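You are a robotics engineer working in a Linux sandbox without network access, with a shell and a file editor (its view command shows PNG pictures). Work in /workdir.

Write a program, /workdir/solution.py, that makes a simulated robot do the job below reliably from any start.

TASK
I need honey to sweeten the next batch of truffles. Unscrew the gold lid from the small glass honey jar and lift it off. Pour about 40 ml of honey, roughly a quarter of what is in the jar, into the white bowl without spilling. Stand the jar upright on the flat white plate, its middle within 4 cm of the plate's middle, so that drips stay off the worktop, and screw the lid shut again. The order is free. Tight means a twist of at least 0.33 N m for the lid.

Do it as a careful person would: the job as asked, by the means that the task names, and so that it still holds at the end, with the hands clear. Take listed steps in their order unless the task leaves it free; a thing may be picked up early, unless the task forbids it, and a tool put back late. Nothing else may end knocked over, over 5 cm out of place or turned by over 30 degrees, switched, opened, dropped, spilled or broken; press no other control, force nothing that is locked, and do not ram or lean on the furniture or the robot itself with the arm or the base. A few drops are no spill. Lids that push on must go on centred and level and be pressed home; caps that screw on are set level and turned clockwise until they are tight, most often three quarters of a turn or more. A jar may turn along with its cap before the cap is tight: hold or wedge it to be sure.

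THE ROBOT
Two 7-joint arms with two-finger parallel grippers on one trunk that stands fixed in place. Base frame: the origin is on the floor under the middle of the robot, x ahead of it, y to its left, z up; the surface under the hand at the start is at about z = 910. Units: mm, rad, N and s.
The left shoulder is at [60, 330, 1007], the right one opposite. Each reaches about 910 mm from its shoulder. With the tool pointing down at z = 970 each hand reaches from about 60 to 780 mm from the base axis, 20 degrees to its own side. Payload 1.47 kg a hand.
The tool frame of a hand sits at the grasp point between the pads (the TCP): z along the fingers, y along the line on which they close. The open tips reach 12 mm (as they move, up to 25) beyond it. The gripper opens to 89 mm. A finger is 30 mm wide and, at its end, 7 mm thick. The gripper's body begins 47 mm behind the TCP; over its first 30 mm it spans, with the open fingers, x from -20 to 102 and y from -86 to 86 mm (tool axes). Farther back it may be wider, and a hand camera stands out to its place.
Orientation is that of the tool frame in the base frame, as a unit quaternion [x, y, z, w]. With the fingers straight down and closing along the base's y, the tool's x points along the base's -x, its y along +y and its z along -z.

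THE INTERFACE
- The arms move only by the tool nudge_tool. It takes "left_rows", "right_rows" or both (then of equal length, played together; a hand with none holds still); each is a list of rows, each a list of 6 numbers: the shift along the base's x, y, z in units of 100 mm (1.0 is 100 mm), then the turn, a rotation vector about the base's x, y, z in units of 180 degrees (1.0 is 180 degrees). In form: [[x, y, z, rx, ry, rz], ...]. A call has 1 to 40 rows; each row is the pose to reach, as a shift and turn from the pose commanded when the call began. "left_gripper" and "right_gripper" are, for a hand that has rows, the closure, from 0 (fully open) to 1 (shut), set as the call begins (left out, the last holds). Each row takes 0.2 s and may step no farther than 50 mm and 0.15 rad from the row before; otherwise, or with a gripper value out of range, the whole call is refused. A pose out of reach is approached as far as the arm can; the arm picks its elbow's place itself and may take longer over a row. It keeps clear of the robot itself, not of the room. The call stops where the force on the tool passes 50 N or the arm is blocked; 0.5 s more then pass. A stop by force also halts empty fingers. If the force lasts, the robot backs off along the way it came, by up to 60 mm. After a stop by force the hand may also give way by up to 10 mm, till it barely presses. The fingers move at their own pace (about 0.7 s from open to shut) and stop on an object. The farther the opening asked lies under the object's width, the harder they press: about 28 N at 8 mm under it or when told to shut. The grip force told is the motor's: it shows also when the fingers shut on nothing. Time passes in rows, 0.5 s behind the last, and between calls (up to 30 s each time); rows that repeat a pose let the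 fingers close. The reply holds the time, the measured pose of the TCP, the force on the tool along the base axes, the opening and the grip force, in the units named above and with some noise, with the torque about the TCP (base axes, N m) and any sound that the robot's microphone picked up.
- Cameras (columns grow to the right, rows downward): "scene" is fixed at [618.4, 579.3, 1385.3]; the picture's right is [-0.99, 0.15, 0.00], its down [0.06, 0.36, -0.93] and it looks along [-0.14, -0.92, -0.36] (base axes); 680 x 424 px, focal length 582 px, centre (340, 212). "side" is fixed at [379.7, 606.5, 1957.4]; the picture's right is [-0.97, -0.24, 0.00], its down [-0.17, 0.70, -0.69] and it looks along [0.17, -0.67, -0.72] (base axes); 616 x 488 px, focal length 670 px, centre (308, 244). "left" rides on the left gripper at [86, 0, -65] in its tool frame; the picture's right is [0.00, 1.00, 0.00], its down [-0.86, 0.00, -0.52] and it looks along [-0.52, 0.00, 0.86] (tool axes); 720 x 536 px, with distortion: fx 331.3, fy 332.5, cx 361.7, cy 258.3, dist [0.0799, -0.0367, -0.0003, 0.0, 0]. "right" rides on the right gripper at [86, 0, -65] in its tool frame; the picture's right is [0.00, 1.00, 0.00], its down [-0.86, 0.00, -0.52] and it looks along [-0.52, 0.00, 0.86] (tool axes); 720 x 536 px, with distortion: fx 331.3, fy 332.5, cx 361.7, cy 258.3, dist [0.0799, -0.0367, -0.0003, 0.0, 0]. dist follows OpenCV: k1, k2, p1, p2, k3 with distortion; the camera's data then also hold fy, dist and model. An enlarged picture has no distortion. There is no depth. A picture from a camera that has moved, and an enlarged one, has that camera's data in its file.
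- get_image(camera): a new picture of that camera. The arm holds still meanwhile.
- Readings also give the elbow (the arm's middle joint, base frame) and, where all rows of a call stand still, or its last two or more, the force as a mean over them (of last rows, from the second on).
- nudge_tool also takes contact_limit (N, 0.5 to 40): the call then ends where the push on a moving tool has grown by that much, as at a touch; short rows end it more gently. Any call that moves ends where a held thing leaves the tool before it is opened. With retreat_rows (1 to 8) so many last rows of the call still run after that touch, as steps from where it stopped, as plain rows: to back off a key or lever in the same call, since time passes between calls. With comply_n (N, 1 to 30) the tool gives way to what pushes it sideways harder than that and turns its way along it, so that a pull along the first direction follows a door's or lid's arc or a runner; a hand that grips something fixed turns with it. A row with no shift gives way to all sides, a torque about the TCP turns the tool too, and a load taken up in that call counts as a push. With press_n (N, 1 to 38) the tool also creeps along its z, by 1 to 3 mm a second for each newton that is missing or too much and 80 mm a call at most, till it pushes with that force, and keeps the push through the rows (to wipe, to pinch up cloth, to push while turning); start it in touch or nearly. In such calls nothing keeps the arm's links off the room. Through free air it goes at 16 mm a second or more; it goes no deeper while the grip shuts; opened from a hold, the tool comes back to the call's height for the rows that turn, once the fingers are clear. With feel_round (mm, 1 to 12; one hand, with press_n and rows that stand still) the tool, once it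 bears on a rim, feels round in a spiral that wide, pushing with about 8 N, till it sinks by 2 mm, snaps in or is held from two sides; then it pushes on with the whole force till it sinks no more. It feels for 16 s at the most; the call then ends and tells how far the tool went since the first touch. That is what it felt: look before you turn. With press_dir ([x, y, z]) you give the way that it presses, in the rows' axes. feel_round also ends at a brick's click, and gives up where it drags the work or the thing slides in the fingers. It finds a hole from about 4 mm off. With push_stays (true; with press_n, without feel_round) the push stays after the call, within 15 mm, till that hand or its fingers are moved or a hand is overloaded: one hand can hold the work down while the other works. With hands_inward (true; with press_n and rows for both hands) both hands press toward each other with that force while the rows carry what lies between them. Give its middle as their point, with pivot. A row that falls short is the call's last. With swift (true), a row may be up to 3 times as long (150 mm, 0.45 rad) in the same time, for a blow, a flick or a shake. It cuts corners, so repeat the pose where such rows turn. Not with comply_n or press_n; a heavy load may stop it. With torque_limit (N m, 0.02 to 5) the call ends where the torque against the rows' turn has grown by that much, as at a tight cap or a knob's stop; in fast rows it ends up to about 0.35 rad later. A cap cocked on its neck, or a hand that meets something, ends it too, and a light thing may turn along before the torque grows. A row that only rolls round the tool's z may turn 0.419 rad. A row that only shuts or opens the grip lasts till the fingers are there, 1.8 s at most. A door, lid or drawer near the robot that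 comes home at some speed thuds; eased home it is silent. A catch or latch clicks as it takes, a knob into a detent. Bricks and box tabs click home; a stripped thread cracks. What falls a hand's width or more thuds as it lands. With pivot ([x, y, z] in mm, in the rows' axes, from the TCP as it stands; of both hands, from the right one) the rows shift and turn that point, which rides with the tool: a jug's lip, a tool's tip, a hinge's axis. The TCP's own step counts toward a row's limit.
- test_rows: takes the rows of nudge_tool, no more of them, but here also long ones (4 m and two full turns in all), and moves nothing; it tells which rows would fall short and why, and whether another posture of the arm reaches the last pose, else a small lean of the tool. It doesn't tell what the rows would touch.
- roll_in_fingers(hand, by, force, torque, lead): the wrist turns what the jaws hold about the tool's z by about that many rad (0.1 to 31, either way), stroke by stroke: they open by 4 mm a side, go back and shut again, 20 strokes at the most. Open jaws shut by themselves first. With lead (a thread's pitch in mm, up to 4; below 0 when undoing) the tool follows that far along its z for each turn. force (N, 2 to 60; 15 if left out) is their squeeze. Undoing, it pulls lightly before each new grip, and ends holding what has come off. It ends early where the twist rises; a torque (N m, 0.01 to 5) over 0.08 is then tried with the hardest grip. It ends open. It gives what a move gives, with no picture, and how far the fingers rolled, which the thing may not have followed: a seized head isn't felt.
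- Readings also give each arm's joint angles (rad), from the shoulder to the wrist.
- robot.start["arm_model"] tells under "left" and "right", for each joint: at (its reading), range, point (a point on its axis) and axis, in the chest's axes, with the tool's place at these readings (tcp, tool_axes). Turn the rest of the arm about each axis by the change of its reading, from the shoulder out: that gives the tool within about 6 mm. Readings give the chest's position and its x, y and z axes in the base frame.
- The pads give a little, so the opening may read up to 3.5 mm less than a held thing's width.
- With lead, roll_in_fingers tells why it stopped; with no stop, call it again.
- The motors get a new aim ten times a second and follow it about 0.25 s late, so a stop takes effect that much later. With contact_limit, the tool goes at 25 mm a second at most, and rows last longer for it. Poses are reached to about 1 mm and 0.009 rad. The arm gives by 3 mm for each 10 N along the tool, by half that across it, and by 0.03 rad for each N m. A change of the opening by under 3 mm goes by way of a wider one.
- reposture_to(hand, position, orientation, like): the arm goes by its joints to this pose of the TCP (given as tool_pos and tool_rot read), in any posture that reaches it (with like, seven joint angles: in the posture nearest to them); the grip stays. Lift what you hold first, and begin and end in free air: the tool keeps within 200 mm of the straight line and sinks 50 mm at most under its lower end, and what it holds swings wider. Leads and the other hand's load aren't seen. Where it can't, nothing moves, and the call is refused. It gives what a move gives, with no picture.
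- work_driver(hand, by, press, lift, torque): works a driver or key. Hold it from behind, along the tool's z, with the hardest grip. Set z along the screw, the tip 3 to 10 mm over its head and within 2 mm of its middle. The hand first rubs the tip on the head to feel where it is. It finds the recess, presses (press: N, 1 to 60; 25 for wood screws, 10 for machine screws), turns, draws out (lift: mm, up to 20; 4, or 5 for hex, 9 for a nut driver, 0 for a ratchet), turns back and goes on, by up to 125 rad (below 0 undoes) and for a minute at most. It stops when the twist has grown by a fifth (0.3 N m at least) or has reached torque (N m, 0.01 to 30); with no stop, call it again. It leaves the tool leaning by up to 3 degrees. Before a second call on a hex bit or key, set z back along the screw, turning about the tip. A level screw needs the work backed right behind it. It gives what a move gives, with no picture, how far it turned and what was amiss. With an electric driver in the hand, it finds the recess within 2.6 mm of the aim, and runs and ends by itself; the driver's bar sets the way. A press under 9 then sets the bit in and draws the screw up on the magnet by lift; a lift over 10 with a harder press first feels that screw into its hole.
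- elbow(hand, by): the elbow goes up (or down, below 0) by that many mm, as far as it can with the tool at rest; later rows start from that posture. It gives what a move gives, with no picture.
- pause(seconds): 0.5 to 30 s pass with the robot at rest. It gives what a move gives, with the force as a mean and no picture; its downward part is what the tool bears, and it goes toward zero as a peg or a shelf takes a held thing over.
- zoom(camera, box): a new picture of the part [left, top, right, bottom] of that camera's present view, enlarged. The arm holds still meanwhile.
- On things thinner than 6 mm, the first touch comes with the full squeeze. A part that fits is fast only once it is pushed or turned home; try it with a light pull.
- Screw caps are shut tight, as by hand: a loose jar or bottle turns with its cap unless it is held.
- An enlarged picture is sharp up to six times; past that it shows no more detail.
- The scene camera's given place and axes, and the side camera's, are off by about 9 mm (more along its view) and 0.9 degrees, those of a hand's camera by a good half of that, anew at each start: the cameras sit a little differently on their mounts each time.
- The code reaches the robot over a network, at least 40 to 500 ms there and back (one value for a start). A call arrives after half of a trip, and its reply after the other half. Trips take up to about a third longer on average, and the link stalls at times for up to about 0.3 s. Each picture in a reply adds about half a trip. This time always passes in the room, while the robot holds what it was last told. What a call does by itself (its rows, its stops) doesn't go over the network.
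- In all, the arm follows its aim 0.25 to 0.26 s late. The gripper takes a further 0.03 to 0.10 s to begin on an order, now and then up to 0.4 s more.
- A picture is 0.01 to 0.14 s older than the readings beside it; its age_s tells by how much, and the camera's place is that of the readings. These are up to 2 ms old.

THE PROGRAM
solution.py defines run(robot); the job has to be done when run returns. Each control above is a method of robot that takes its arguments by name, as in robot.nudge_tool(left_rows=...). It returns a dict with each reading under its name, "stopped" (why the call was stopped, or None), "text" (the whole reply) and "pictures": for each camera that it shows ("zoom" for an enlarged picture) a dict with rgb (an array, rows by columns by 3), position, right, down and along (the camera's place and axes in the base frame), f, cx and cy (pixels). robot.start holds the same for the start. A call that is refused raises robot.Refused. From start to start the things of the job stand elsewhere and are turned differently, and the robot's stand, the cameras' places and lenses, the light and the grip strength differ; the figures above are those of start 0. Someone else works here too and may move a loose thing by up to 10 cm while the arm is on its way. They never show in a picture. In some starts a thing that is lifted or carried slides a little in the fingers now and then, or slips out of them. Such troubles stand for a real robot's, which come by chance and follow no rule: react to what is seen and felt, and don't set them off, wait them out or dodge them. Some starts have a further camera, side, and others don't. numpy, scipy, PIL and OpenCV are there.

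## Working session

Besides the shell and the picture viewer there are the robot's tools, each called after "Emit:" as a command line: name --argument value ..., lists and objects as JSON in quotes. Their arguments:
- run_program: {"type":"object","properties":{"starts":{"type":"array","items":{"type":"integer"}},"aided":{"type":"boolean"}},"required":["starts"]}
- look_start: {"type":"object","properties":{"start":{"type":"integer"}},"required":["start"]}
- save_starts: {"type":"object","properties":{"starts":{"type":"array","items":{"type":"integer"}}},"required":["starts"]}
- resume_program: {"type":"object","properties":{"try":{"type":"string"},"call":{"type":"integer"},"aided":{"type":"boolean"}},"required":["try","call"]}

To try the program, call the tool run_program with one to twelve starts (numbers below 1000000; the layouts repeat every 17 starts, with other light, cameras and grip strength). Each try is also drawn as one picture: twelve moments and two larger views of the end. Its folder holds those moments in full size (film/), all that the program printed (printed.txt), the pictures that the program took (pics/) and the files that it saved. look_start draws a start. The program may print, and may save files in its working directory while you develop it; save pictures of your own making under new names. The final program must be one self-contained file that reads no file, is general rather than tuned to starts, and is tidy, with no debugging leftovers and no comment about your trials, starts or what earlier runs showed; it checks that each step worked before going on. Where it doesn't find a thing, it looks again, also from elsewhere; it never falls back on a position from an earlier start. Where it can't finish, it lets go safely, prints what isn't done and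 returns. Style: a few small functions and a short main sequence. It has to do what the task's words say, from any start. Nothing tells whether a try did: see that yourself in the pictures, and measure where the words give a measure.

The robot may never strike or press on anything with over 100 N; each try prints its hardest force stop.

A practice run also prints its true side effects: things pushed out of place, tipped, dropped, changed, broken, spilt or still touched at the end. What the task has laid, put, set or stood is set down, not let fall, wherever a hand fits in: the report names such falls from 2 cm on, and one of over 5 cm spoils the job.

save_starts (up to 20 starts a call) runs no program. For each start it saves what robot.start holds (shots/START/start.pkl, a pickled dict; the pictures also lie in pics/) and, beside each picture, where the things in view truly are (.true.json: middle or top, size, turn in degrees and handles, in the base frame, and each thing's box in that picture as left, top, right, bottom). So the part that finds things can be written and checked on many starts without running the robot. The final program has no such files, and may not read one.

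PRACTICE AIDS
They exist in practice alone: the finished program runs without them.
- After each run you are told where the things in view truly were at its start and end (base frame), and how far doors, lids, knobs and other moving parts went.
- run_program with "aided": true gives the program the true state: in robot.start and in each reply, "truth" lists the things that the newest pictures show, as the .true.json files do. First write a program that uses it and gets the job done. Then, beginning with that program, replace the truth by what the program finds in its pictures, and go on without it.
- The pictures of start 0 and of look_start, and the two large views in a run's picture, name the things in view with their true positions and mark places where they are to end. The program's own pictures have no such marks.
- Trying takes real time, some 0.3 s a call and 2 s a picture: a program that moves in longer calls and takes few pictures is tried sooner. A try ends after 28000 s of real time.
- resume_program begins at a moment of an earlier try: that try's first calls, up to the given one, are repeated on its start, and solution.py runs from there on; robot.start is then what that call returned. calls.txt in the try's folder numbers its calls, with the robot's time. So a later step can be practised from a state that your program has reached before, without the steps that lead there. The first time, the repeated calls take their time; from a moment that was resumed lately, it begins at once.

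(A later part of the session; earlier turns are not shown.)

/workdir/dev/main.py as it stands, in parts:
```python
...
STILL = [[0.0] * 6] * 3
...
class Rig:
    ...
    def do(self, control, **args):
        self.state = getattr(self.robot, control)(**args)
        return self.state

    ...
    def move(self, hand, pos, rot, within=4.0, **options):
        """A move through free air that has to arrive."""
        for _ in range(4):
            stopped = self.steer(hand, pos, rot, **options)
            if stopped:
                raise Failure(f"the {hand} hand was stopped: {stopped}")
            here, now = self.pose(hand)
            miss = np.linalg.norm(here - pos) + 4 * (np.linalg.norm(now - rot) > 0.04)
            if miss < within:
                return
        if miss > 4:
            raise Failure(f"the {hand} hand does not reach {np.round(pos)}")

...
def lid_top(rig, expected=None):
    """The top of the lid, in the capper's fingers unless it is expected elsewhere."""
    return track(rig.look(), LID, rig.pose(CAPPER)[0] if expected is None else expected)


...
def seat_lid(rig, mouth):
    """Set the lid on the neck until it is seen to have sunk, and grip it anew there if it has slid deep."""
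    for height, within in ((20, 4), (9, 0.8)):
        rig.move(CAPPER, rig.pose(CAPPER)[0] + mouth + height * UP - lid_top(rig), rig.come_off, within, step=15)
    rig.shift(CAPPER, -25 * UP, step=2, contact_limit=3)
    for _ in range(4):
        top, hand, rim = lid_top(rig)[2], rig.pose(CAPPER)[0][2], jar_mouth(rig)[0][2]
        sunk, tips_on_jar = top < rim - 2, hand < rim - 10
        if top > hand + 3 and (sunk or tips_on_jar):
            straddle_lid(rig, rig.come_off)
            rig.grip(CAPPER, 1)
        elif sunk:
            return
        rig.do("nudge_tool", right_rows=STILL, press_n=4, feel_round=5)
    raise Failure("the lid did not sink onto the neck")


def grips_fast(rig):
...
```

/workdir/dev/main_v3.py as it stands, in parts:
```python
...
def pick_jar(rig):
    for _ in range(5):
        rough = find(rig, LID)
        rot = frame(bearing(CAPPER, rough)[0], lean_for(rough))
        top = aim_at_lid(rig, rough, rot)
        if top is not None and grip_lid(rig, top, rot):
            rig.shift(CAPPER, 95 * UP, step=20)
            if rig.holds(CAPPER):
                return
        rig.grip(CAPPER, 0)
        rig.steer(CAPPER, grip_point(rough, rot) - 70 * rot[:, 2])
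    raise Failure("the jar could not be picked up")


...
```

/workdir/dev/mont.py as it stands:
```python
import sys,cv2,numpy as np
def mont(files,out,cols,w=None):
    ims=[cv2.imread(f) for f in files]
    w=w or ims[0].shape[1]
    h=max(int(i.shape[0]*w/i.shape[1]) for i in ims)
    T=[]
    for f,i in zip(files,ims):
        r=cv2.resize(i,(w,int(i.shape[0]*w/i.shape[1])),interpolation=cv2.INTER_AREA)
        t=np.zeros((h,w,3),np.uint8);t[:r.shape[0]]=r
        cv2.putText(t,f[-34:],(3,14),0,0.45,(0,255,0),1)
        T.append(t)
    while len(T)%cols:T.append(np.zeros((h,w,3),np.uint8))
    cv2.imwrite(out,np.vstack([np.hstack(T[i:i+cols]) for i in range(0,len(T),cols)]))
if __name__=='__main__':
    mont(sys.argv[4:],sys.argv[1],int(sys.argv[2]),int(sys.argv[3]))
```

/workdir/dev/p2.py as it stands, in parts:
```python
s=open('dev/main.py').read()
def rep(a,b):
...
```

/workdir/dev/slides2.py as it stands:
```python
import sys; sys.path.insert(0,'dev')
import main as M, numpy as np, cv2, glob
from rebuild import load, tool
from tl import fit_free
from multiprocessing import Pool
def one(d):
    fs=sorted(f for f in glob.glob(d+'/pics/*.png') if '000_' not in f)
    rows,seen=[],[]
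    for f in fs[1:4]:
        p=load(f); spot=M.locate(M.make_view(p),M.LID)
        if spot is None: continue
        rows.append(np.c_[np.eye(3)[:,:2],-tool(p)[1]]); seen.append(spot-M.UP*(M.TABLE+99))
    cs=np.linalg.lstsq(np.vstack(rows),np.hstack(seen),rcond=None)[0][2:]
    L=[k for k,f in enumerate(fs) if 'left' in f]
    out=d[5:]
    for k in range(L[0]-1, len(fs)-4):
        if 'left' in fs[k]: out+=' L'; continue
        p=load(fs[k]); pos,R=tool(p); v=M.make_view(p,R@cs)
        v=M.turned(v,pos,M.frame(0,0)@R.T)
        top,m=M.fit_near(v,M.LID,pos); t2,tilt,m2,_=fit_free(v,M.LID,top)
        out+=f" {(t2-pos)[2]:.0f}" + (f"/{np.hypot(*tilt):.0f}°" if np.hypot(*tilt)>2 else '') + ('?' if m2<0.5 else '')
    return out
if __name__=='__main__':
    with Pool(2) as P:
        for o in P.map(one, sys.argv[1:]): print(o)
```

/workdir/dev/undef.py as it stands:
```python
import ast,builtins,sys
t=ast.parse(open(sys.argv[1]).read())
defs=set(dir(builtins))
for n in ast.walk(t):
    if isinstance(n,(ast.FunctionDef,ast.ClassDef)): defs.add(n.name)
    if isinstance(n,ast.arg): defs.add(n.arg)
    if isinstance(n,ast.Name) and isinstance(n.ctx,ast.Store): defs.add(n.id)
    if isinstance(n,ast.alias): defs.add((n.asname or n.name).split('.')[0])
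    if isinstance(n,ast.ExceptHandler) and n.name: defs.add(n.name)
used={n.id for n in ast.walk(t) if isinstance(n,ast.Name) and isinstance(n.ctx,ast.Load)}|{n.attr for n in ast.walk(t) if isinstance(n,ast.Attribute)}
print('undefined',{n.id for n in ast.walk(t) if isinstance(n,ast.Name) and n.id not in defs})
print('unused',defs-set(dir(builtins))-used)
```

```bash
cd /workdir && python - <<'EOF'
s = open('dev/main.py').read()
a = '''    for _ in range(4):
        top, hand, rim = lid_top(rig)[2]'''
assert s.count(a) == 1
s = s.replace(a, a.replace('range(4)', 'range(5)'))
a = '''            return
        rig.do("nudge_tool", right_rows=STILL, press_n=4, feel_round=5)
'''
assert s.count(a) == 1
s = s.replace(a, '''            return
        else:
            rig.do("nudge_tool", right_rows=STILL, press_n=4, feel_round=5)
''')
open('dev/main.py', 'w').write(s)
EOF
python dev/undef.py dev/main.py; cp dev/main.py solution.py; cp dev/main.py dev/main_v10.py; grep -n "def seat_lid" -A 19 solution.py
```

```text
undefined set()
unused {'__init__', '_', 'run'}
728:def seat_lid(rig, mouth):
729-    """Set the lid on the neck until it is seen to have sunk, and grip it anew there if it has slid deep."""
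730-    for height, within in ((20, 4), (9, 0.8)):
731-        rig.move(CAPPER, rig.pose(CAPPER)[0] + mouth + height * UP - lid_top(rig), rig.come_off, within, step=15)
732-    rig.shift(CAPPER, -25 * UP, step=2, contact_limit=3)
733-    for _ in range(5):
734-        top, hand, rim = lid_top(rig)[2], rig.pose(CAPPER)[0][2], jar_mouth(rig)[0][2]
735-        sunk, tips_on_jar = top < rim - 2, hand < rim - 10
736-        if top > hand + 3 and (sunk or tips_on_jar):
737-            straddle_lid(rig, rig.come_off)
738-            rig.grip(CAPPER, 1)
739-        elif sunk:
740-            return
741-        else:
742-            rig.do("nudge_tool", right_rows=STILL, press_n=4, feel_round=5)
743-    raise Failure("the lid did not sink onto the neck")
744-
745-
746-def grips_fast(rig):
747-    """Shut the capper and tell by a light pull whether what it grips is fast to the holder."""
```

Emit:
run_program --starts '[153,154,155,156,157,158,159,160,161,162,163,164]'

```text
start 153: the program ran to its end; ended at 305 s after 114 calls; force stops 0; side effects: none; picture: runs/050_start153/film.png
truly, at the start (base frame, mm): honey jar middle [549.0, -85.0, 958.0], turned 98.0 degrees; cereal bowl middle [729.0, -58.0, 944.0], turned -101.0 degrees; side plate top [621.0, -382.0, 916.0], turned 32.0 degrees; lid middle [549.0, -85.0, 1002.0], turned 98.0 degrees
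truly, at the end (base frame, mm): honey jar middle [620.0, -382.0, 964.0], turned 68.0 degrees; cereal bowl middle [729.0, -58.0, 944.0], turned -101.0 degrees; side plate top [621.0, -382.0, 916.0], turned 32.0 degrees; lid middle [620.0, -382.0, 1009.0], turned 136.0 degrees; pan support middle [715.0, 302.0, 934.0], turned -90.0 degrees; side plate middle [621.0, -382.0, 920.0], turned 32.0 degrees; food processor dial middle [148.0, -529.0, 981.0], turned to 0.0 degrees (shut 0.0, open 60.0)
truly, parts that move: spark button slides from 0 (shut) to 3 (open) mm: -0 at the start, -0 to -0 on the way, -0 at the end; front right hob knob turns from 0 (shut) to 160 (open) degrees: 0 at the start, 0 to 0 on the way, 0 at the end; back right hob knob turns from 0 (shut) to 160 (open) degrees: 0 at the start, 0 to 0 on the way, 0 at the end; back left hob knob turns from 0 (shut) to 160 (open) degrees: 0 at the start, 0 to 0 on the way, 0 at the end; oven timer dial turns from 0 (shut) to 270 (open) degrees: 0 at the start, 0 to 0 on the way, 0 at the end; front left hob knob turns from 0 (shut) to 160 (open) degrees: 0 at the start, 0 to 0 on the way, 0 at the end; food processor dial turns from 0 (shut) to 60 (open) degrees: 0 at the start, 0 to 0 on the way, 0 at the end
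Poured about 45 ml of honey

start 154: the program ran to its end; ended at 295 s after 115 calls; force stops 0; side effects: none; picture: runs/050_start154/film.png
truly, at the start (base frame, mm): honey jar middle [466.0, -222.0, 958.0], turned 89.0 degrees; cereal bowl middle [694.0, -143.0, 944.0], turned -170.0 degrees; side plate top [576.0, -410.0, 916.0], turned -165.0 degrees; lid middle [466.0, -222.0, 1002.0], turned 89.0 degrees; food processor dial middle [148.0, -529.0, 981.0], turned to 0.0 degrees (shut 0.0, open 60.0)
truly, at the end (base frame, mm): honey jar middle [575.0, -411.0, 964.0], turned 64.0 degrees; cereal bowl middle [694.0, -143.0, 944.0], turned -170.0 degrees; side plate top [576.0, -410.0, 916.0], turned -165.0 degrees; lid middle [575.0, -411.0, 1009.0], turned 122.0 degrees; spark button middle [485.0, 299.0, 920.0], slid to -0.0 (shut 0.0, open 3.0); front right hob knob middle [487.0, 363.0, 927.0], turned to 0.0 degrees (shut 0.0, open 160.0); pan support middle [715.0, 302.0, 934.0], turned -90.0 degrees; side plate middle [576.0, -410.0, 920.0], turned -165.0 degrees; back right hob knob middle [487.0, 419.0, 927.0], turned to 0.0 degrees (shut 0.0, open 160.0); large burner cap middle [815.0, 294.0, 938.0], turned -90.0 degrees; food processor dial middle [148.0, -529.0, 981.0], turned to 0.0 degrees (shut 0.0, open 60.0); oven timer dial middle [406.0, 345.0, 781.0], turned to 0.0 degrees (shut 0.0, open 270.0)
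truly, parts that move: food processor dial turns from 0 (shut) to 60 (open) degrees: 0 at the start, 0 to 0 on the way, 0 at the end; spark button slides from 0 (shut) to 3 (open) mm: -0 at the start, -0 to -0 on the way, -0 at the end; front right hob knob turns from 0 (shut) to 160 (open) degrees: 0 at the start, 0 to 0 on the way, 0 at the end; back right hob knob turns from 0 (shut) to 160 (open) degrees: 0 at the start, 0 to 0 on the way, 0 at the end; back left hob knob turns from 0 (shut) to 160 (open) degrees: 0 at the start, 0 to 0 on the way, 0 at the end; oven timer dial turns from 0 (shut) to 270 (open) degrees: 0 at the start, 0 to 0 on the way, 0 at the end
Poured about 39 ml of honey

start 155: the program ran to its end; ended at 333 s after 117 calls; force stops 0; side effects: none; picture: runs/050_start155/film.png
truly, at the start (base frame, mm): honey jar middle [402.0, -87.0, 958.0], turned -39.0 degrees; cereal bowl middle [399.0, 53.0, 944.0], turned 91.0 degrees; side plate top [723.0, -168.0, 916.0], turned -70.0 degrees; lid middle [402.0, -87.0, 1002.0], turned -39.0 degrees; spark button middle [435.0, 299.0, 920.0], slid to -0.0 (shut 0.0, open 3.0); small burner cap middle [565.0, 294.0, 938.0], turned -90.0 degrees; front right hob knob middle [437.0, 363.0, 927.0], turned to 0.0 degrees (shut 0.0, open 160.0); back right hob knob middle [437.0, 419.0, 927.0], turned to 0.0 degrees (shut 0.0, open 160.0)
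truly, at the end (base frame, mm): honey jar middle [726.0, -169.0, 964.0], turned -62.0 degrees; cereal bowl middle [399.0, 53.0, 944.0], turned 91.0 degrees; side plate top [723.0, -168.0, 916.0], turned -70.0 degrees; small burner cap middle [565.0, 294.0, 938.0], turned -90.0 degrees; lid middle [726.0, -169.0, 1009.0], turned -3.0 degrees; pan support middle [665.0, 302.0, 934.0], turned -90.0 degrees; front right hob knob middle [437.0, 363.0, 927.0], turned to 0.0 degrees (shut 0.0, open 160.0); side plate middle [723.0, -168.0, 920.0], turned -70.0 degrees; large burner cap middle [765.0, 294.0, 938.0], turned -90.0 degrees; orange middle [730.0, 419.0, 1007.0], turned 30.0 degrees; orange middle [688.0, 477.0, 1004.0], turned -44.0 degrees; wire masher middle [875.0, -378.0, 1328.0], turned -90.0 degrees; green apple middle [741.0, 496.0, 1050.0], turned -65.0 degrees; butternut squash middle [837.0, 449.0, 1067.0], turned -26.0 degrees; orange middle [797.0, 443.0, 996.0], turned 51.0 degrees; bunch of spotted bananas middle [823.0, -489.0, 1072.0], turned -108.0 degrees
truly, parts that move: spark button slides from 0 (shut) to 3 (open) mm: -0 at the start, -0 to -0 on the way, -0 at the end; front right hob knob turns from 0 (shut) to 160 (open) degrees: 0 at the start, 0 to 0 on the way, 0 at the end; back right hob knob turns from 0 (shut) to 160 (open) degrees: 0 at the start, 0 to 0 on the way, 0 at the end; back left hob knob turns from 0 (shut) to 160 (open) degrees: 0 at the start, 0 to 0 on the way, 0 at the end
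Poured about 39 ml of honey

start 156: the program ran to its end; ended at 306 s after 117 calls; force stops 0; side effects: none; picture: runs/050_start156/film.png
truly, at the start (base frame, mm): honey jar middle [544.0, -209.0, 958.0], turned 44.0 degrees; cereal bowl middle [738.0, 45.0, 944.0], turned -6.0 degrees; side plate top [564.0, -429.0, 916.0], turned 6.0 degrees; lid middle [544.0, -209.0, 1002.0], turned 44.0 degrees; spark button middle [485.0, 299.0, 920.0], slid to -0.0 (shut 0.0, open 3.0); small burner cap middle [615.0, 294.0, 938.0], turned -90.0 degrees; front right hob knob middle [487.0, 363.0, 927.0], turned to 0.0 degrees (shut 0.0, open 160.0); pan support middle [715.0, 302.0, 934.0], turned -90.0 degrees
truly, at the end (base frame, mm): honey jar middle [569.0, -433.0, 964.0], turned 4.0 degrees; cereal bowl middle [738.0, 45.0, 944.0], turned -6.0 degrees; side plate top [564.0, -429.0, 916.0], turned 6.0 degrees; lid middle [569.0, -433.0, 1009.0], turned 62.0 degrees; pan support middle [715.0, 302.0, 934.0], turned -90.0 degrees; side plate middle [564.0, -429.0, 920.0], turned 6.0 degrees; large burner cap middle [815.0, 294.0, 938.0], turned -90.0 degrees; food processor dial middle [148.0, -529.0, 981.0], turned to 0.0 degrees (shut 0.0, open 60.0); drive spindle middle [148.0, -694.0, 1077.0], turned to -0.0 degrees (shut 0.0, open 360.0)
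truly, parts that move: spark button slides from 0 (shut) to 3 (open) mm: -0 at the start, -0 to -0 on the way, -0 at the end; front right hob knob turns from 0 (shut) to 160 (open) degrees: 0 at the start, 0 to 0 on the way, 0 at the end; back right hob knob turns from 0 (shut) to 160 (open) degrees: 0 at the start, 0 to 0 on the way, 0 at the end; back left hob knob turns from 0 (shut) to 160 (open) degrees: 0 at the start, 0 to 0 on the way, 0 at the end; oven timer dial turns from 0 (shut) to 270 (open) degrees: 0 at the start, 0 to 0 on the way, 0 at the end; food processor dial turns from 0 (shut) to 60 (open) degrees: 0 at the start, 0 to 0 on the way, 0 at the end; drive spindle turns from 0 (shut) to 360 (open) degrees: -0 at the start, -0 to -0 on the way, -0 at the end
Poured about 45 ml of honey

start 157: the program ran to its end; ended at 438 s after 166 calls; force stops 0; side effects: none; picture: runs/050_start157/film.png
truly, at the start (base frame, mm): honey jar middle [660.0, -301.0, 958.0], turned -33.0 degrees; cereal bowl middle [516.0, -8.0, 944.0], turned 164.0 degrees; side plate top [440.0, -487.0, 916.0], turned -90.0 degrees; side plate middle [440.0, -487.0, 920.0], turned -90.0 degrees; food processor dial middle [48.0, -529.0, 981.0], turned to 0.0 degrees (shut 0.0, open 60.0); spark button middle [385.0, 299.0, 920.0], slid to -0.0 (shut 0.0, open 3.0); lid middle [660.0, -301.0, 1002.0], turned -33.0 degrees
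truly, at the end (base frame, mm): honey jar middle [440.0, -492.0, 964.0], turned -68.0 degrees; cereal bowl middle [516.0, -8.0, 944.0], turned 164.0 degrees; side plate top [440.0, -487.0, 916.0], turned -90.0 degrees; lid middle [440.0, -492.0, 1009.0], turned 151.0 degrees; small burner cap middle [515.0, 294.0, 938.0], turned -90.0 degrees; pan support middle [615.0, 302.0, 934.0], turned -90.0 degrees; spark button middle [385.0, 299.0, 920.0], slid to -0.0 (shut 0.0, open 3.0); large burner cap middle [715.0, 294.0, 938.0], turned -90.0 degrees; front right hob knob middle [387.0, 363.0, 927.0], turned to 0.0 degrees (shut 0.0, open 160.0); orange middle [680.0, 418.0, 1007.0], turned 30.0 degrees; side plate middle [440.0, -487.0, 920.0], turned -90.0 degrees; back right hob knob middle [387.0, 419.0, 927.0], turned to 0.0 degrees (shut 0.0, open 160.0); orange middle [638.0, 477.0, 1004.0], turned -44.0 degrees; butternut squash middle [787.0, 449.0, 1067.0], turned -26.0 degrees; green apple middle [691.0, 496.0, 1050.0], turned -65.0 degrees; back left hob knob middle [387.0, 475.0, 927.0], turned to 0.0 degrees (shut 0.0, open 160.0)
truly, parts that move: food processor dial turns from 0 (shut) to 60 (open) degrees: 0 at the start, 0 to 0 on the way, 0 at the end; spark button slides from 0 (shut) to 3 (open) mm: -0 at the start, -0 to -0 on the way, -0 at the end; front right hob knob turns from 0 (shut) to 160 (open) degrees: 0 at the start, 0 to 0 on the way, 0 at the end; back right hob knob turns from 0 (shut) to 160 (open) degrees: 0 at the start, 0 to 0 on the way, 0 at the end; back left hob knob turns from 0 (shut) to 160 (open) degrees: 0 at the start, 0 to 0 on the way, 0 at the end
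Poured about 43 ml of honey

start 158: the program ran to its end; ended at 291 s after 111 calls; force stops 0; side effects: none; picture: runs/050_start158/film.png
truly, at the start (base frame, mm): honey jar middle [458.0, -223.0, 958.0], turned 81.0 degrees; cereal bowl middle [617.0, -114.0, 944.0], turned 112.0 degrees; side plate top [540.0, -480.0, 916.0], turned -90.0 degrees; lid middle [458.0, -223.0, 1002.0], turned 81.0 degrees; food processor dial middle [148.0, -529.0, 981.0], turned to 0.0 degrees (shut 0.0, open 60.0)
truly, at the end (base frame, mm): honey jar middle [538.0, -490.0, 964.0], turned 46.0 degrees; cereal bowl middle [617.0, -114.0, 944.0], turned 112.0 degrees; side plate top [540.0, -480.0, 916.0], turned -90.0 degrees; lid middle [538.0, -490.0, 1009.0], turned 106.0 degrees; small burner cap middle [615.0, 294.0, 938.0], turned -90.0 degrees; pan support middle [715.0, 302.0, 934.0], turned -90.0 degrees; side plate middle [540.0, -480.0, 920.0], turned -90.0 degrees; large burner cap middle [815.0, 294.0, 938.0], turned -90.0 degrees; food processor dial middle [148.0, -529.0, 981.0], turned to 0.0 degrees (shut 0.0, open 60.0); drive spindle middle [148.0, -694.0, 1077.0], turned to -0.0 degrees (shut 0.0, open 360.0)
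truly, parts that move: food processor dial turns from 0 (shut) to 60 (open) degrees: 0 at the start, 0 to 0 on the way, 0 at the end; spark button slides from 0 (shut) to 3 (open) mm: -0 at the start, -0 to -0 on the way, -0 at the end; front right hob knob turns from 0 (shut) to 160 (open) degrees: 0 at the start, 0 to 0 on the way, 0 at the end; back right hob knob turns from 0 (shut) to 160 (open) degrees: 0 at the start, 0 to 0 on the way, 0 at the end; back left hob knob turns from 0 (shut) to 160 (open) degrees: 0 at the start, 0 to 0 on the way, 0 at the end; oven timer dial turns from 0 (shut) to 270 (open) degrees: 0 at the start, 0 to 0 on the way, 0 at the end; front left hob knob turns from 0 (shut) to 160 (open) degrees: 0 at the start, 0 to 0 on the way, 0 at the end; drive spindle turns from 0 (shut) to 360 (open) degrees: -0 at the start, -0 to -0 on the way, -0 at the end
Poured about 38 ml of honey

start 159: the program ran to its end; ended at 318 s after 116 calls; force stops 0; side effects: none; picture: runs/050_start159/film.png
truly, at the start (base frame, mm): honey jar middle [532.0, -170.0, 958.0], turned 70.0 degrees; cereal bowl middle [552.0, 23.0, 944.0], turned 134.0 degrees; side plate top [612.0, -373.0, 916.0], turned 135.0 degrees; lid middle [532.0, -170.0, 1002.0], turned 70.0 degrees; food processor dial middle [148.0, -529.0, 981.0], turned to 0.0 degrees (shut 0.0, open 60.0); spark button middle [485.0, 299.0, 920.0], slid to -0.0 (shut 0.0, open 3.0)
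truly, at the end (base frame, mm): honey jar middle [616.0, -371.0, 964.0], turned 40.0 degrees; cereal bowl middle [552.0, 23.0, 944.0], turned 134.0 degrees; side plate top [612.0, -373.0, 916.0], turned 135.0 degrees; lid middle [616.0, -371.0, 1009.0], turned 109.0 degrees; pan support middle [715.0, 302.0, 934.0], turned -90.0 degrees; side plate middle [612.0, -373.0, 920.0], turned 135.0 degrees; food processor dial middle [148.0, -529.0, 981.0], turned to 0.0 degrees (shut 0.0, open 60.0)
truly, parts that move: food processor dial turns from 0 (shut) to 60 (open) degrees: 0 at the start, 0 to 0 on the way, 0 at the end; spark button slides from 0 (shut) to 3 (open) mm: -0 at the start, -0 to -0 on the way, -0 at the end; front right hob knob turns from 0 (shut) to 160 (open) degrees: 0 at the start, 0 to 0 on the way, 0 at the end; back right hob knob turns from 0 (shut) to 160 (open) degrees: 0 at the start, 0 to 0 on the way, 0 at the end; back left hob knob turns from 0 (shut) to 160 (open) degrees: 0 at the start, 0 to 0 on the way, 0 at the end; oven timer dial turns from 0 (shut) to 270 (open) degrees: 0 at the start, 0 to 0 on the way, 0 at the end
Poured about 39 ml of honey

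start 160: the program ran to its end; ended at 337 s after 132 calls; force stops 0; side effects: none; picture: runs/050_start160/film.png
truly, at the start (base frame, mm): honey jar middle [335.0, -434.0, 958.0], turned -105.0 degrees; cereal bowl middle [626.0, -335.0, 944.0], turned -116.0 degrees; side plate top [440.0, -592.0, 916.0], turned -90.0 degrees; lid middle [335.0, -434.0, 1002.0], turned -105.0 degrees; spark button middle [385.0, 199.0, 920.0], slid to -0.0 (shut 0.0, open 3.0); small burner cap middle [515.0, 194.0, 938.0], turned -90.0 degrees; front right hob knob middle [387.0, 263.0, 927.0], turned to 0.0 degrees (shut 0.0, open 160.0); side plate middle [440.0, -592.0, 920.0], turned -90.0 degrees; back right hob knob middle [387.0, 319.0, 927.0], turned to 0.0 degrees (shut 0.0, open 160.0); pan support middle [615.0, 202.0, 934.0], turned -90.0 degrees; food processor dial middle [48.0, -629.0, 981.0], turned to 0.0 degrees (shut 0.0, open 60.0)
truly, at the end (base frame, mm): honey jar middle [440.0, -595.0, 964.0], turned -114.0 degrees; cereal bowl middle [626.0, -335.0, 944.0], turned -116.0 degrees; side plate top [440.0, -592.0, 916.0], turned -90.0 degrees; small burner cap middle [515.0, 194.0, 938.0], turned -90.0 degrees; pan support middle [615.0, 202.0, 934.0], turned -90.0 degrees; lid middle [440.0, -595.0, 1009.0], turned -60.0 degrees; front right hob knob middle [387.0, 263.0, 927.0], turned to 0.0 degrees (shut 0.0, open 160.0); large burner cap middle [715.0, 194.0, 938.0], turned -90.0 degrees; orange middle [638.0, 377.0, 1004.0], turned -44.0 degrees; back right hob knob middle [387.0, 319.0, 927.0], turned to 0.0 degrees (shut 0.0, open 160.0); butternut squash middle [787.0, 349.0, 1067.0], turned -26.0 degrees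; orange middle [747.0, 343.0, 996.0], turned 51.0 degrees; back left hob knob middle [387.0, 375.0, 927.0], turned to 0.0 degrees (shut 0.0, open 160.0); side plate middle [440.0, -592.0, 920.0], turned -90.0 degrees; glass fruit bowl middle [710.0, 388.0, 985.0], turned -90.0 degrees; orange middle [663.0, 447.0, 1007.0], turned -81.0 degrees
truly, parts that move: spark button slides from 0 (shut) to 3 (open) mm: -0 at the start, -0 to -0 on the way, -0 at the end; front right hob knob turns from 0 (shut) to 160 (open) degrees: 0 at the start, 0 to 0 on the way, 0 at the end; back right hob knob turns from 0 (shut) to 160 (open) degrees: 0 at the start, 0 to 0 on the way, 0 at the end; food processor dial turns from 0 (shut) to 60 (open) degrees: 0 at the start, 0 to 0 on the way, 0 at the end; back left hob knob turns from 0 (shut) to 160 (open) degrees: 0 at the start, 0 to 0 on the way, 0 at the end; walnut jar lid turns from 0 (shut) to 150 (open) degrees: -0 at the start, -0 to -0 on the way, -0 at the end; raisin jar lid turns from 0 (shut) to 150 (open) degrees: -0 at the start, -0 to -0 on the way, -0 at the end
Poured about 40 ml of honey

start 161: the program ran to its end; ended at 319 s after 120 calls; force stops 0; side effects: none; picture: runs/050_start161/film.png
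truly, at the start (base frame, mm): honey jar middle [678.0, -222.0, 958.0], turned 48.0 degrees; cereal bowl middle [669.0, -22.0, 944.0], turned 89.0 degrees; side plate top [444.0, -423.0, 916.0], turned -81.0 degrees; side plate middle [444.0, -423.0, 920.0], turned -81.0 degrees; food processor dial middle [98.0, -529.0, 981.0], turned to 0.0 degrees (shut 0.0, open 60.0)
truly, at the end (base frame, mm): honey jar middle [447.0, -424.0, 964.0], turned 24.0 degrees; cereal bowl middle [669.0, -22.0, 944.0], turned 89.0 degrees; side plate top [444.0, -423.0, 916.0], turned -81.0 degrees; lid middle [447.0, -424.0, 1009.0], turned 83.0 degrees; small burner cap middle [565.0, 294.0, 938.0], turned -90.0 degrees; spark button middle [435.0, 299.0, 920.0], slid to -0.0 (shut 0.0, open 3.0); pan support middle [665.0, 302.0, 934.0], turned -90.0 degrees; front right hob knob middle [437.0, 363.0, 927.0], turned to 0.0 degrees (shut 0.0, open 160.0); side plate middle [444.0, -423.0, 920.0], turned -81.0 degrees; large burner cap middle [765.0, 294.0, 938.0], turned -90.0 degrees; back right hob knob middle [437.0, 419.0, 927.0], turned to 0.0 degrees (shut 0.0, open 160.0); orange middle [730.0, 418.0, 1007.0], turned 30.0 degrees; orange middle [688.0, 477.0, 1004.0], turned -44.0 degrees; green apple middle [741.0, 496.0, 1050.0], turned -65.0 degrees; butternut squash middle [837.0, 449.0, 1067.0], turned -26.0 degrees; orange middle [797.0, 443.0, 996.0], turned 51.0 degrees
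truly, parts that move: food processor dial turns from 0 (shut) to 60 (open) degrees: 0 at the start, 0 to 0 on the way, 0 at the end; spark button slides from 0 (shut) to 3 (open) mm: -0 at the start, -0 to -0 on the way, -0 at the end; front right hob knob turns from 0 (shut) to 160 (open) degrees: 0 at the start, 0 to 0 on the way, 0 at the end; back right hob knob turns from 0 (shut) to 160 (open) degrees: 0 at the start, 0 to 0 on the way, 0 at the end; back left hob knob turns from 0 (shut) to 160 (open) degrees: 0 at the start, 0 to 0 on the way, 0 at the end; drive spindle turns from 0 (shut) to 360 (open) degrees: -0 at the start, -0 to -0 on the way, -0 at the end
Poured about 38 ml of honey

start 162: the program ran to its end; ended at 318 s after 118 calls; force stops 0; side effects: none; picture: runs/050_start162/film.png
truly, at the start (base frame, mm): honey jar middle [703.0, -160.0, 958.0], turned -143.0 degrees; cereal bowl middle [524.0, -163.0, 944.0], turned 175.0 degrees; side plate top [495.0, -429.0, 916.0], turned 30.0 degrees; lid middle [703.0, -160.0, 1002.0], turned -143.0 degrees; side plate middle [495.0, -429.0, 920.0], turned 30.0 degrees; small burner cap middle [615.0, 294.0, 938.0], turned -90.0 degrees; spark button middle [485.0, 299.0, 920.0], slid to -0.0 (shut 0.0, open 3.0); pan support middle [715.0, 302.0, 934.0], turned -90.0 degrees; food processor dial middle [148.0, -529.0, 981.0], turned to 0.0 degrees (shut 0.0, open 60.0); front right hob knob middle [487.0, 363.0, 927.0], turned to 0.0 degrees (shut 0.0, open 160.0)
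truly, at the end (base frame, mm): honey jar middle [494.0, -428.0, 964.0], turned -180.0 degrees; cereal bowl middle [524.0, -163.0, 944.0], turned 175.0 degrees; side plate top [495.0, -429.0, 916.0], turned 30.0 degrees; lid middle [494.0, -428.0, 1009.0], turned -121.0 degrees; small burner cap middle [615.0, 294.0, 938.0], turned -90.0 degrees; pan support middle [715.0, 302.0, 934.0], turned -90.0 degrees; side plate middle [495.0, -429.0, 920.0], turned 30.0 degrees; large burner cap middle [815.0, 294.0, 938.0], turned -90.0 degrees; food processor dial middle [148.0, -529.0, 981.0], turned to 0.0 degrees (shut 0.0, open 60.0); drive spindle middle [148.0, -694.0, 1077.0], turned to -0.0 degrees (shut 0.0, open 360.0)
truly, parts that move: spark button slides from 0 (shut) to 3 (open) mm: -0 at the start, -0 to -0 on the way, -0 at the end; food processor dial turns from 0 (shut) to 60 (open) degrees: 0 at the start, 0 to 0 on the way, 0 at the end; front right hob knob turns from 0 (shut) to 160 (open) degrees: 0 at the start, 0 to 0 on the way, 0 at the end; drive spindle turns from 0 (shut) to 360 (open) degrees: -0 at the start, -0 to -0 on the way, -0 at the end
Poured about 45 ml of honey

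start 163: the program ran to its end; ended at 317 s after 127 calls; force stops 0; side effects: none; picture: runs/050_start163/film.png
truly, at the start (base frame, mm): honey jar middle [622.0, -242.0, 958.0], turned 108.0 degrees; cereal bowl middle [480.0, -29.0, 944.0], turned -163.0 degrees; side plate top [588.0, -415.0, 916.0], turned -86.0 degrees; small burner cap middle [615.0, 294.0, 938.0], turned -90.0 degrees; spark button middle [485.0, 299.0, 920.0], slid to -0.0 (shut 0.0, open 3.0); lid middle [622.0, -242.0, 1002.0], turned 108.0 degrees; food processor dial middle [148.0, -529.0, 981.0], turned to 0.0 degrees (shut 0.0, open 60.0); pan support middle [715.0, 302.0, 934.0], turned -90.0 degrees; front right hob knob middle [487.0, 363.0, 927.0], turned to 0.0 degrees (shut 0.0, open 160.0); side plate middle [588.0, -415.0, 920.0], turned -86.0 degrees; large burner cap middle [815.0, 294.0, 938.0], turned -90.0 degrees; back right hob knob middle [487.0, 419.0, 927.0], turned to 0.0 degrees (shut 0.0, open 160.0)
truly, at the end (base frame, mm): honey jar middle [591.0, -416.0, 964.0], turned 93.0 degrees; cereal bowl middle [480.0, -29.0, 944.0], turned -163.0 degrees; side plate top [588.0, -415.0, 916.0], turned -86.0 degrees; lid middle [591.0, -416.0, 1009.0], turned 154.0 degrees; pan support middle [715.0, 302.0, 934.0], turned -90.0 degrees; side plate middle [588.0, -415.0, 920.0], turned -86.0 degrees; large burner cap middle [815.0, 294.0, 938.0], turned -90.0 degrees; orange middle [780.0, 418.0, 1007.0], turned 30.0 degrees; food processor dial middle [148.0, -529.0, 981.0], turned to 0.0 degrees (shut 0.0, open 60.0); oven timer dial middle [406.0, 345.0, 781.0], turned to 0.0 degrees (shut 0.0, open 270.0)
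truly, parts that move: spark button slides from 0 (shut) to 3 (open) mm: -0 at the start, -0 to -0 on the way, -0 at the end; food processor dial turns from 0 (shut) to 60 (open) degrees: 0 at the start, 0 to 0 on the way, 0 at the end; front right hob knob turns from 0 (shut) to 160 (open) degrees: 0 at the start, 0 to 0 on the way, 0 at the end; back right hob knob turns from 0 (shut) to 160 (open) degrees: 0 at the start, 0 to 0 on the way, 0 at the end; oven timer dial turns from 0 (shut) to 270 (open) degrees: 0 at the start, 0 to 0 on the way, 0 at the end
Poured about 48 ml of honey

start 164: the program ran to its end; ended at 312 s after 126 calls; force stops 0; side effects: none; picture: runs/050_start164/film.png
truly, at the start (base frame, mm): honey jar middle [730.0, -232.0, 958.0], turned 160.0 degrees; cereal bowl middle [594.0, -33.0, 944.0], turned 16.0 degrees; side plate top [540.0, -483.0, 916.0], turned -90.0 degrees; food processor dial middle [148.0, -529.0, 981.0], turned to 0.0 degrees (shut 0.0, open 60.0); spark button middle [485.0, 299.0, 920.0], slid to -0.0 (shut 0.0, open 3.0); small burner cap middle [615.0, 294.0, 938.0], turned -90.0 degrees; front right hob knob middle [487.0, 363.0, 927.0], turned to 0.0 degrees (shut 0.0, open 160.0)
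truly, at the end (base frame, mm): honey jar middle [544.0, -486.0, 964.0], turned 127.0 degrees; cereal bowl middle [594.0, -33.0, 944.0], turned 16.0 degrees; side plate top [540.0, -483.0, 916.0], turned -90.0 degrees; lid middle [544.0, -486.0, 1009.0], turned -178.0 degrees; small burner cap middle [615.0, 294.0, 938.0], turned -90.0 degrees; pan support middle [715.0, 302.0, 934.0], turned -90.0 degrees; side plate middle [540.0, -483.0, 920.0], turned -90.0 degrees; large burner cap middle [815.0, 294.0, 938.0], turned -90.0 degrees; food processor dial middle [148.0, -529.0, 981.0], turned to 0.0 degrees (shut 0.0, open 60.0); drive spindle middle [148.0, -694.0, 1077.0], turned to -0.0 degrees (shut 0.0, open 360.0); food processor base middle [148.0, -666.0, 982.0], turned 180.0 degrees
truly, parts that move: food processor dial turns from 0 (shut) to 60 (open) degrees: 0 at the start, 0 to 0 on the way, 0 at the end; spark button slides from 0 (shut) to 3 (open) mm: -0 at the start, -0 to -0 on the way, -0 at the end; front right hob knob turns from 0 (shut) to 160 (open) degrees: 0 at the start, 0 to 0 on the way, 0 at the end; back right hob knob turns from 0 (shut) to 160 (open) degrees: 0 at the start, 0 to 0 on the way, 0 at the end; oven timer dial turns from 0 (shut) to 270 (open) degrees: 0 at the start, 0 to 0 on the way, 0 at the end; drive spindle turns from 0 (shut) to 360 (open) degrees: -0 at the start, -0 to -0 on the way, -0 at the end; hazelnut jar clip turns from 0 (shut) to 100 (open) degrees: 0 at the start, 0 to 0 on the way, 0 at the end
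Poured about 37 ml of honey
```

```bash
cd /workdir && for s in 157 160 163 164; do echo "== $s"; awk '{printf "%s:%s%s ", $1, substr($4,1,1), ($4=="nudge_tool"?"":"@"int($2))}' runs/050_start$s/calls.txt | sed 's/[0-9]*:n //g' | cut -c1-700; echo; done; python dev/slides2.py runs/050_start157 runs/050_start160 runs/050_start163 runs/050_start164
```

```text
== 157
1:r@5 2:r@9 4:g@11 6:g@13 8:g@15 10:g@18 12:g@22 14:g@26 18:g@32 20:g@35 22:g@38 27:g@51 33:g@62 35:r@86 36:g@86 37:g@87 38:g@89 44:g@104 50:p@144 51:g@144 53:p@149 54:g@149 56:p@154 57:g@154 59:p@158 60:g@159 62:p@163 63:g@163 65:p@168 66:g@168 68:p@173 69:g@173 71:p@177 73:p@210 82:g@228 83:g@231 86:g@237 98:g@269 115:g@309 128:g@344 130:g@348 132:g@350 138:g@357 139:g@358 140:r@377 142:g@378 144:r@394 149:g@400 157:g@424 162:g@433 164:g@435 

== 160
1:r@5 2:r@8 4:g@10 6:g@12 8:g@14 10:g@17 12:g@20 14:g@22 18:g@26 21:g@29 23:g@32 30:g@42 32:g@44 35:g@48 40:g@66 46:g@76 49:r@100 50:g@100 51:g@101 52:g@103 56:g@116 63:p@161 64:g@161 66:p@166 67:g@166 69:p@170 70:g@170 72:p@174 73:g@174 75:p@179 76:g@179 78:p@183 79:g@183 81:p@187 82:g@187 84:p@191 86:p@224 94:g@240 96:g@244 98:g@245 104:g@252 105:g@252 106:r@272 108:g@273 110:r@287 115:g@293 123:g@324 128:g@333 130:g@334 

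== 163
1:r@5 2:r@8 4:g@10 7:g@14 9:g@16 11:g@18 13:g@22 15:g@26 19:g@30 21:g@33 23:g@36 28:g@47 35:g@58 37:r@81 38:g@81 39:g@81 40:g@84 44:g@95 50:p@134 51:g@134 53:p@139 54:g@139 56:p@143 57:g@143 59:p@147 60:g@147 62:p@151 63:g@151 65:p@155 66:g@155 68:p@159 69:g@159 71:p@163 73:p@195 80:g@208 82:g@210 84:g@212 90:g@217 91:g@217 93:g@237 94:g@237 96:g@240 99:g@243 100:g@243 101:r@262 103:g@263 105:r@277 110:g@282 118:g@305 123:g@314 125:g@315 

== 164
1:r@5 2:r@9 4:g@10 6:g@12 8:g@14 10:g@17 12:g@20 14:g@23 18:g@27 20:g@30 22:g@33 29:g@46 31:g@48 33:g@51 38:g@62 45:g@73 47:r@97 48:g@97 49:g@97 50:g@99 54:g@111 60:p@151 61:g@151 63:p@156 64:g@156 66:p@160 67:g@160 69:p@164 70:g@164 72:p@168 73:g@168 75:p@172 76:g@172 78:p@176 79:g@176 81:p@180 83:p@212 90:g@226 91:g@229 93:g@230 98:g@236 99:g@236 100:r@255 102:g@256 104:r@270 109:g@275 117:g@299 122:g@308 124:g@309 

050_start157 -4 L L -24? -24? -24? -24? -24? -24? -24? -24? L -18? 15? 24? 24? L -8 -8 -8 L -9
050_start160 -1 L L -1 -1 -1 -1 -1 -1 -1 -1 L -1 -1 -1 L -1
050_start163 -2 L L 4/3° 5/2° 5/2° 4/2° 5 5/2° 5/2° 5/2° L 9/3° 11/3° 11/3° L 11/3° L 11 -3 L -6/5°
050_start164 -2 L L -2 -2 -2 -2 -2 -3 -2 -3 L -2 -2 -2 L -6/5°
```

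View /workdir/runs/050_start157/film.png

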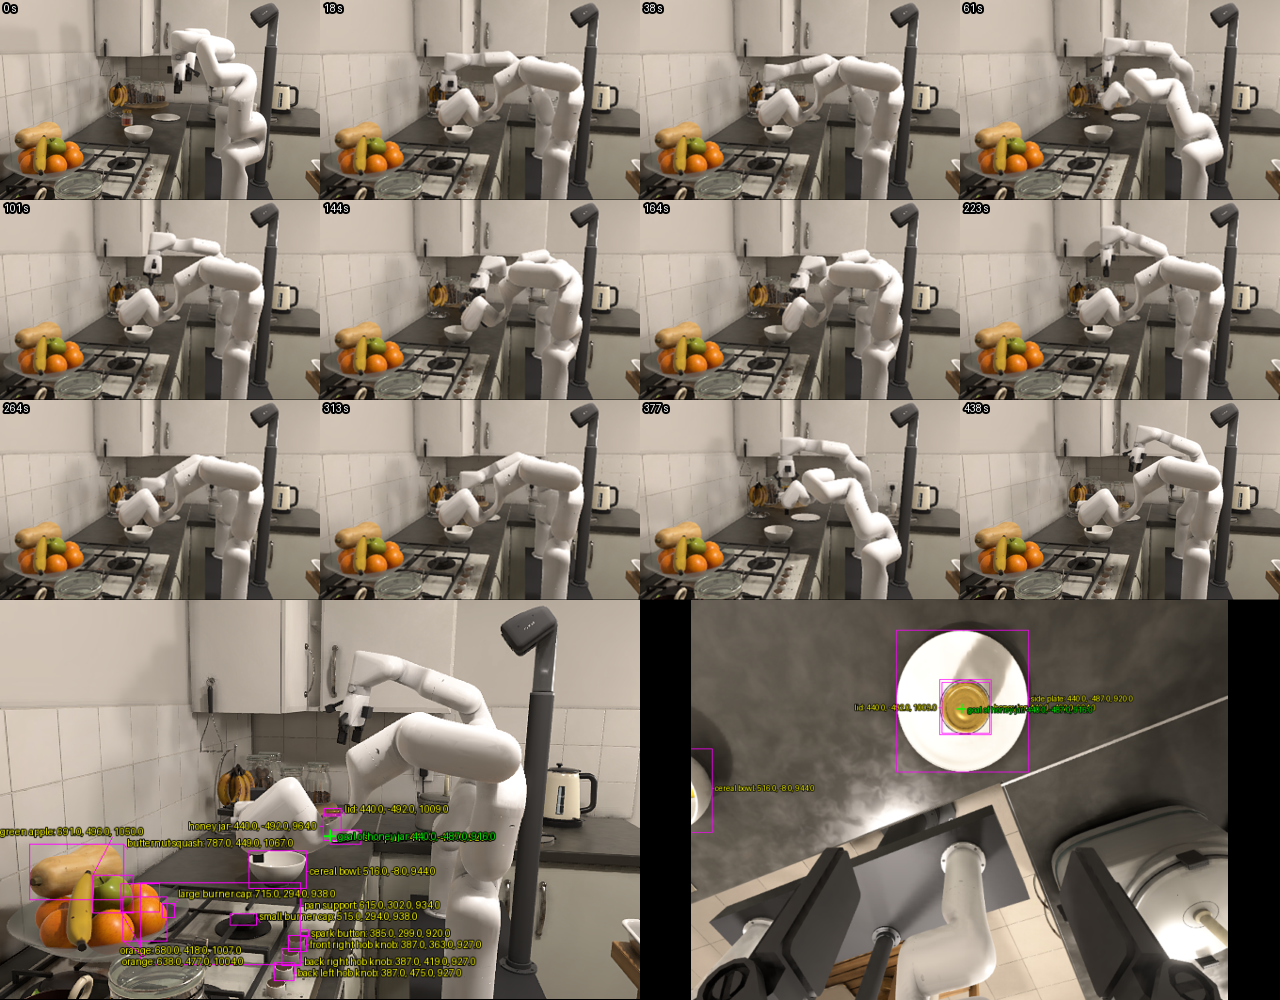

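```bash
cd /workdir && ls dev | tr '\n' ' '; a=($(ls runs/050_start160/pics/*right.png)); b=($(ls runs/050_start164/pics/*right.png)); python dev/mont.py /tmp/m160.png 4 320 ${a[9]} ${a[10]} ${a[11]} ${a[12]} ${b[9]} ${b[10]} ${b[11]} ${b[12]}
```

```text
both.sh crop.py dbg.py e1.py e2.py e3.py e4.py e5.py e6.py e7.py f1.py fp.py fx.py fx0.py fz.py fz2.py h1.py h2.py h3.py h4.py h5.py h6.py h7.py h8.py h9.pkl h9.py ik2.py ik3.py ik4.py ik5.py ik6.py ik7.py ik8.py ik9.py inhand.py kin.py lib.py m.png m1.png m2.png main.py main_askew.py main_v1.py main_v10.py main_v2.py main_v3.py main_v4.py main_v5.py main_v6.py main_v7.py main_v8.py main_v9.py main_v9_righting.py mont.py moved.py ov.py p1.py p2.py pos.py r1.py r2.py r3.py r4.py r5.py r6.py r7.py r8.py rebuild.py rep.sh see.py show.sh slides.py slides2.py t2.py t3.py t4.py t5.py t_see.py tj.py tj2.py tl.py tl2.py tl3.py undef.py x1.py x2.py x3.py 
```

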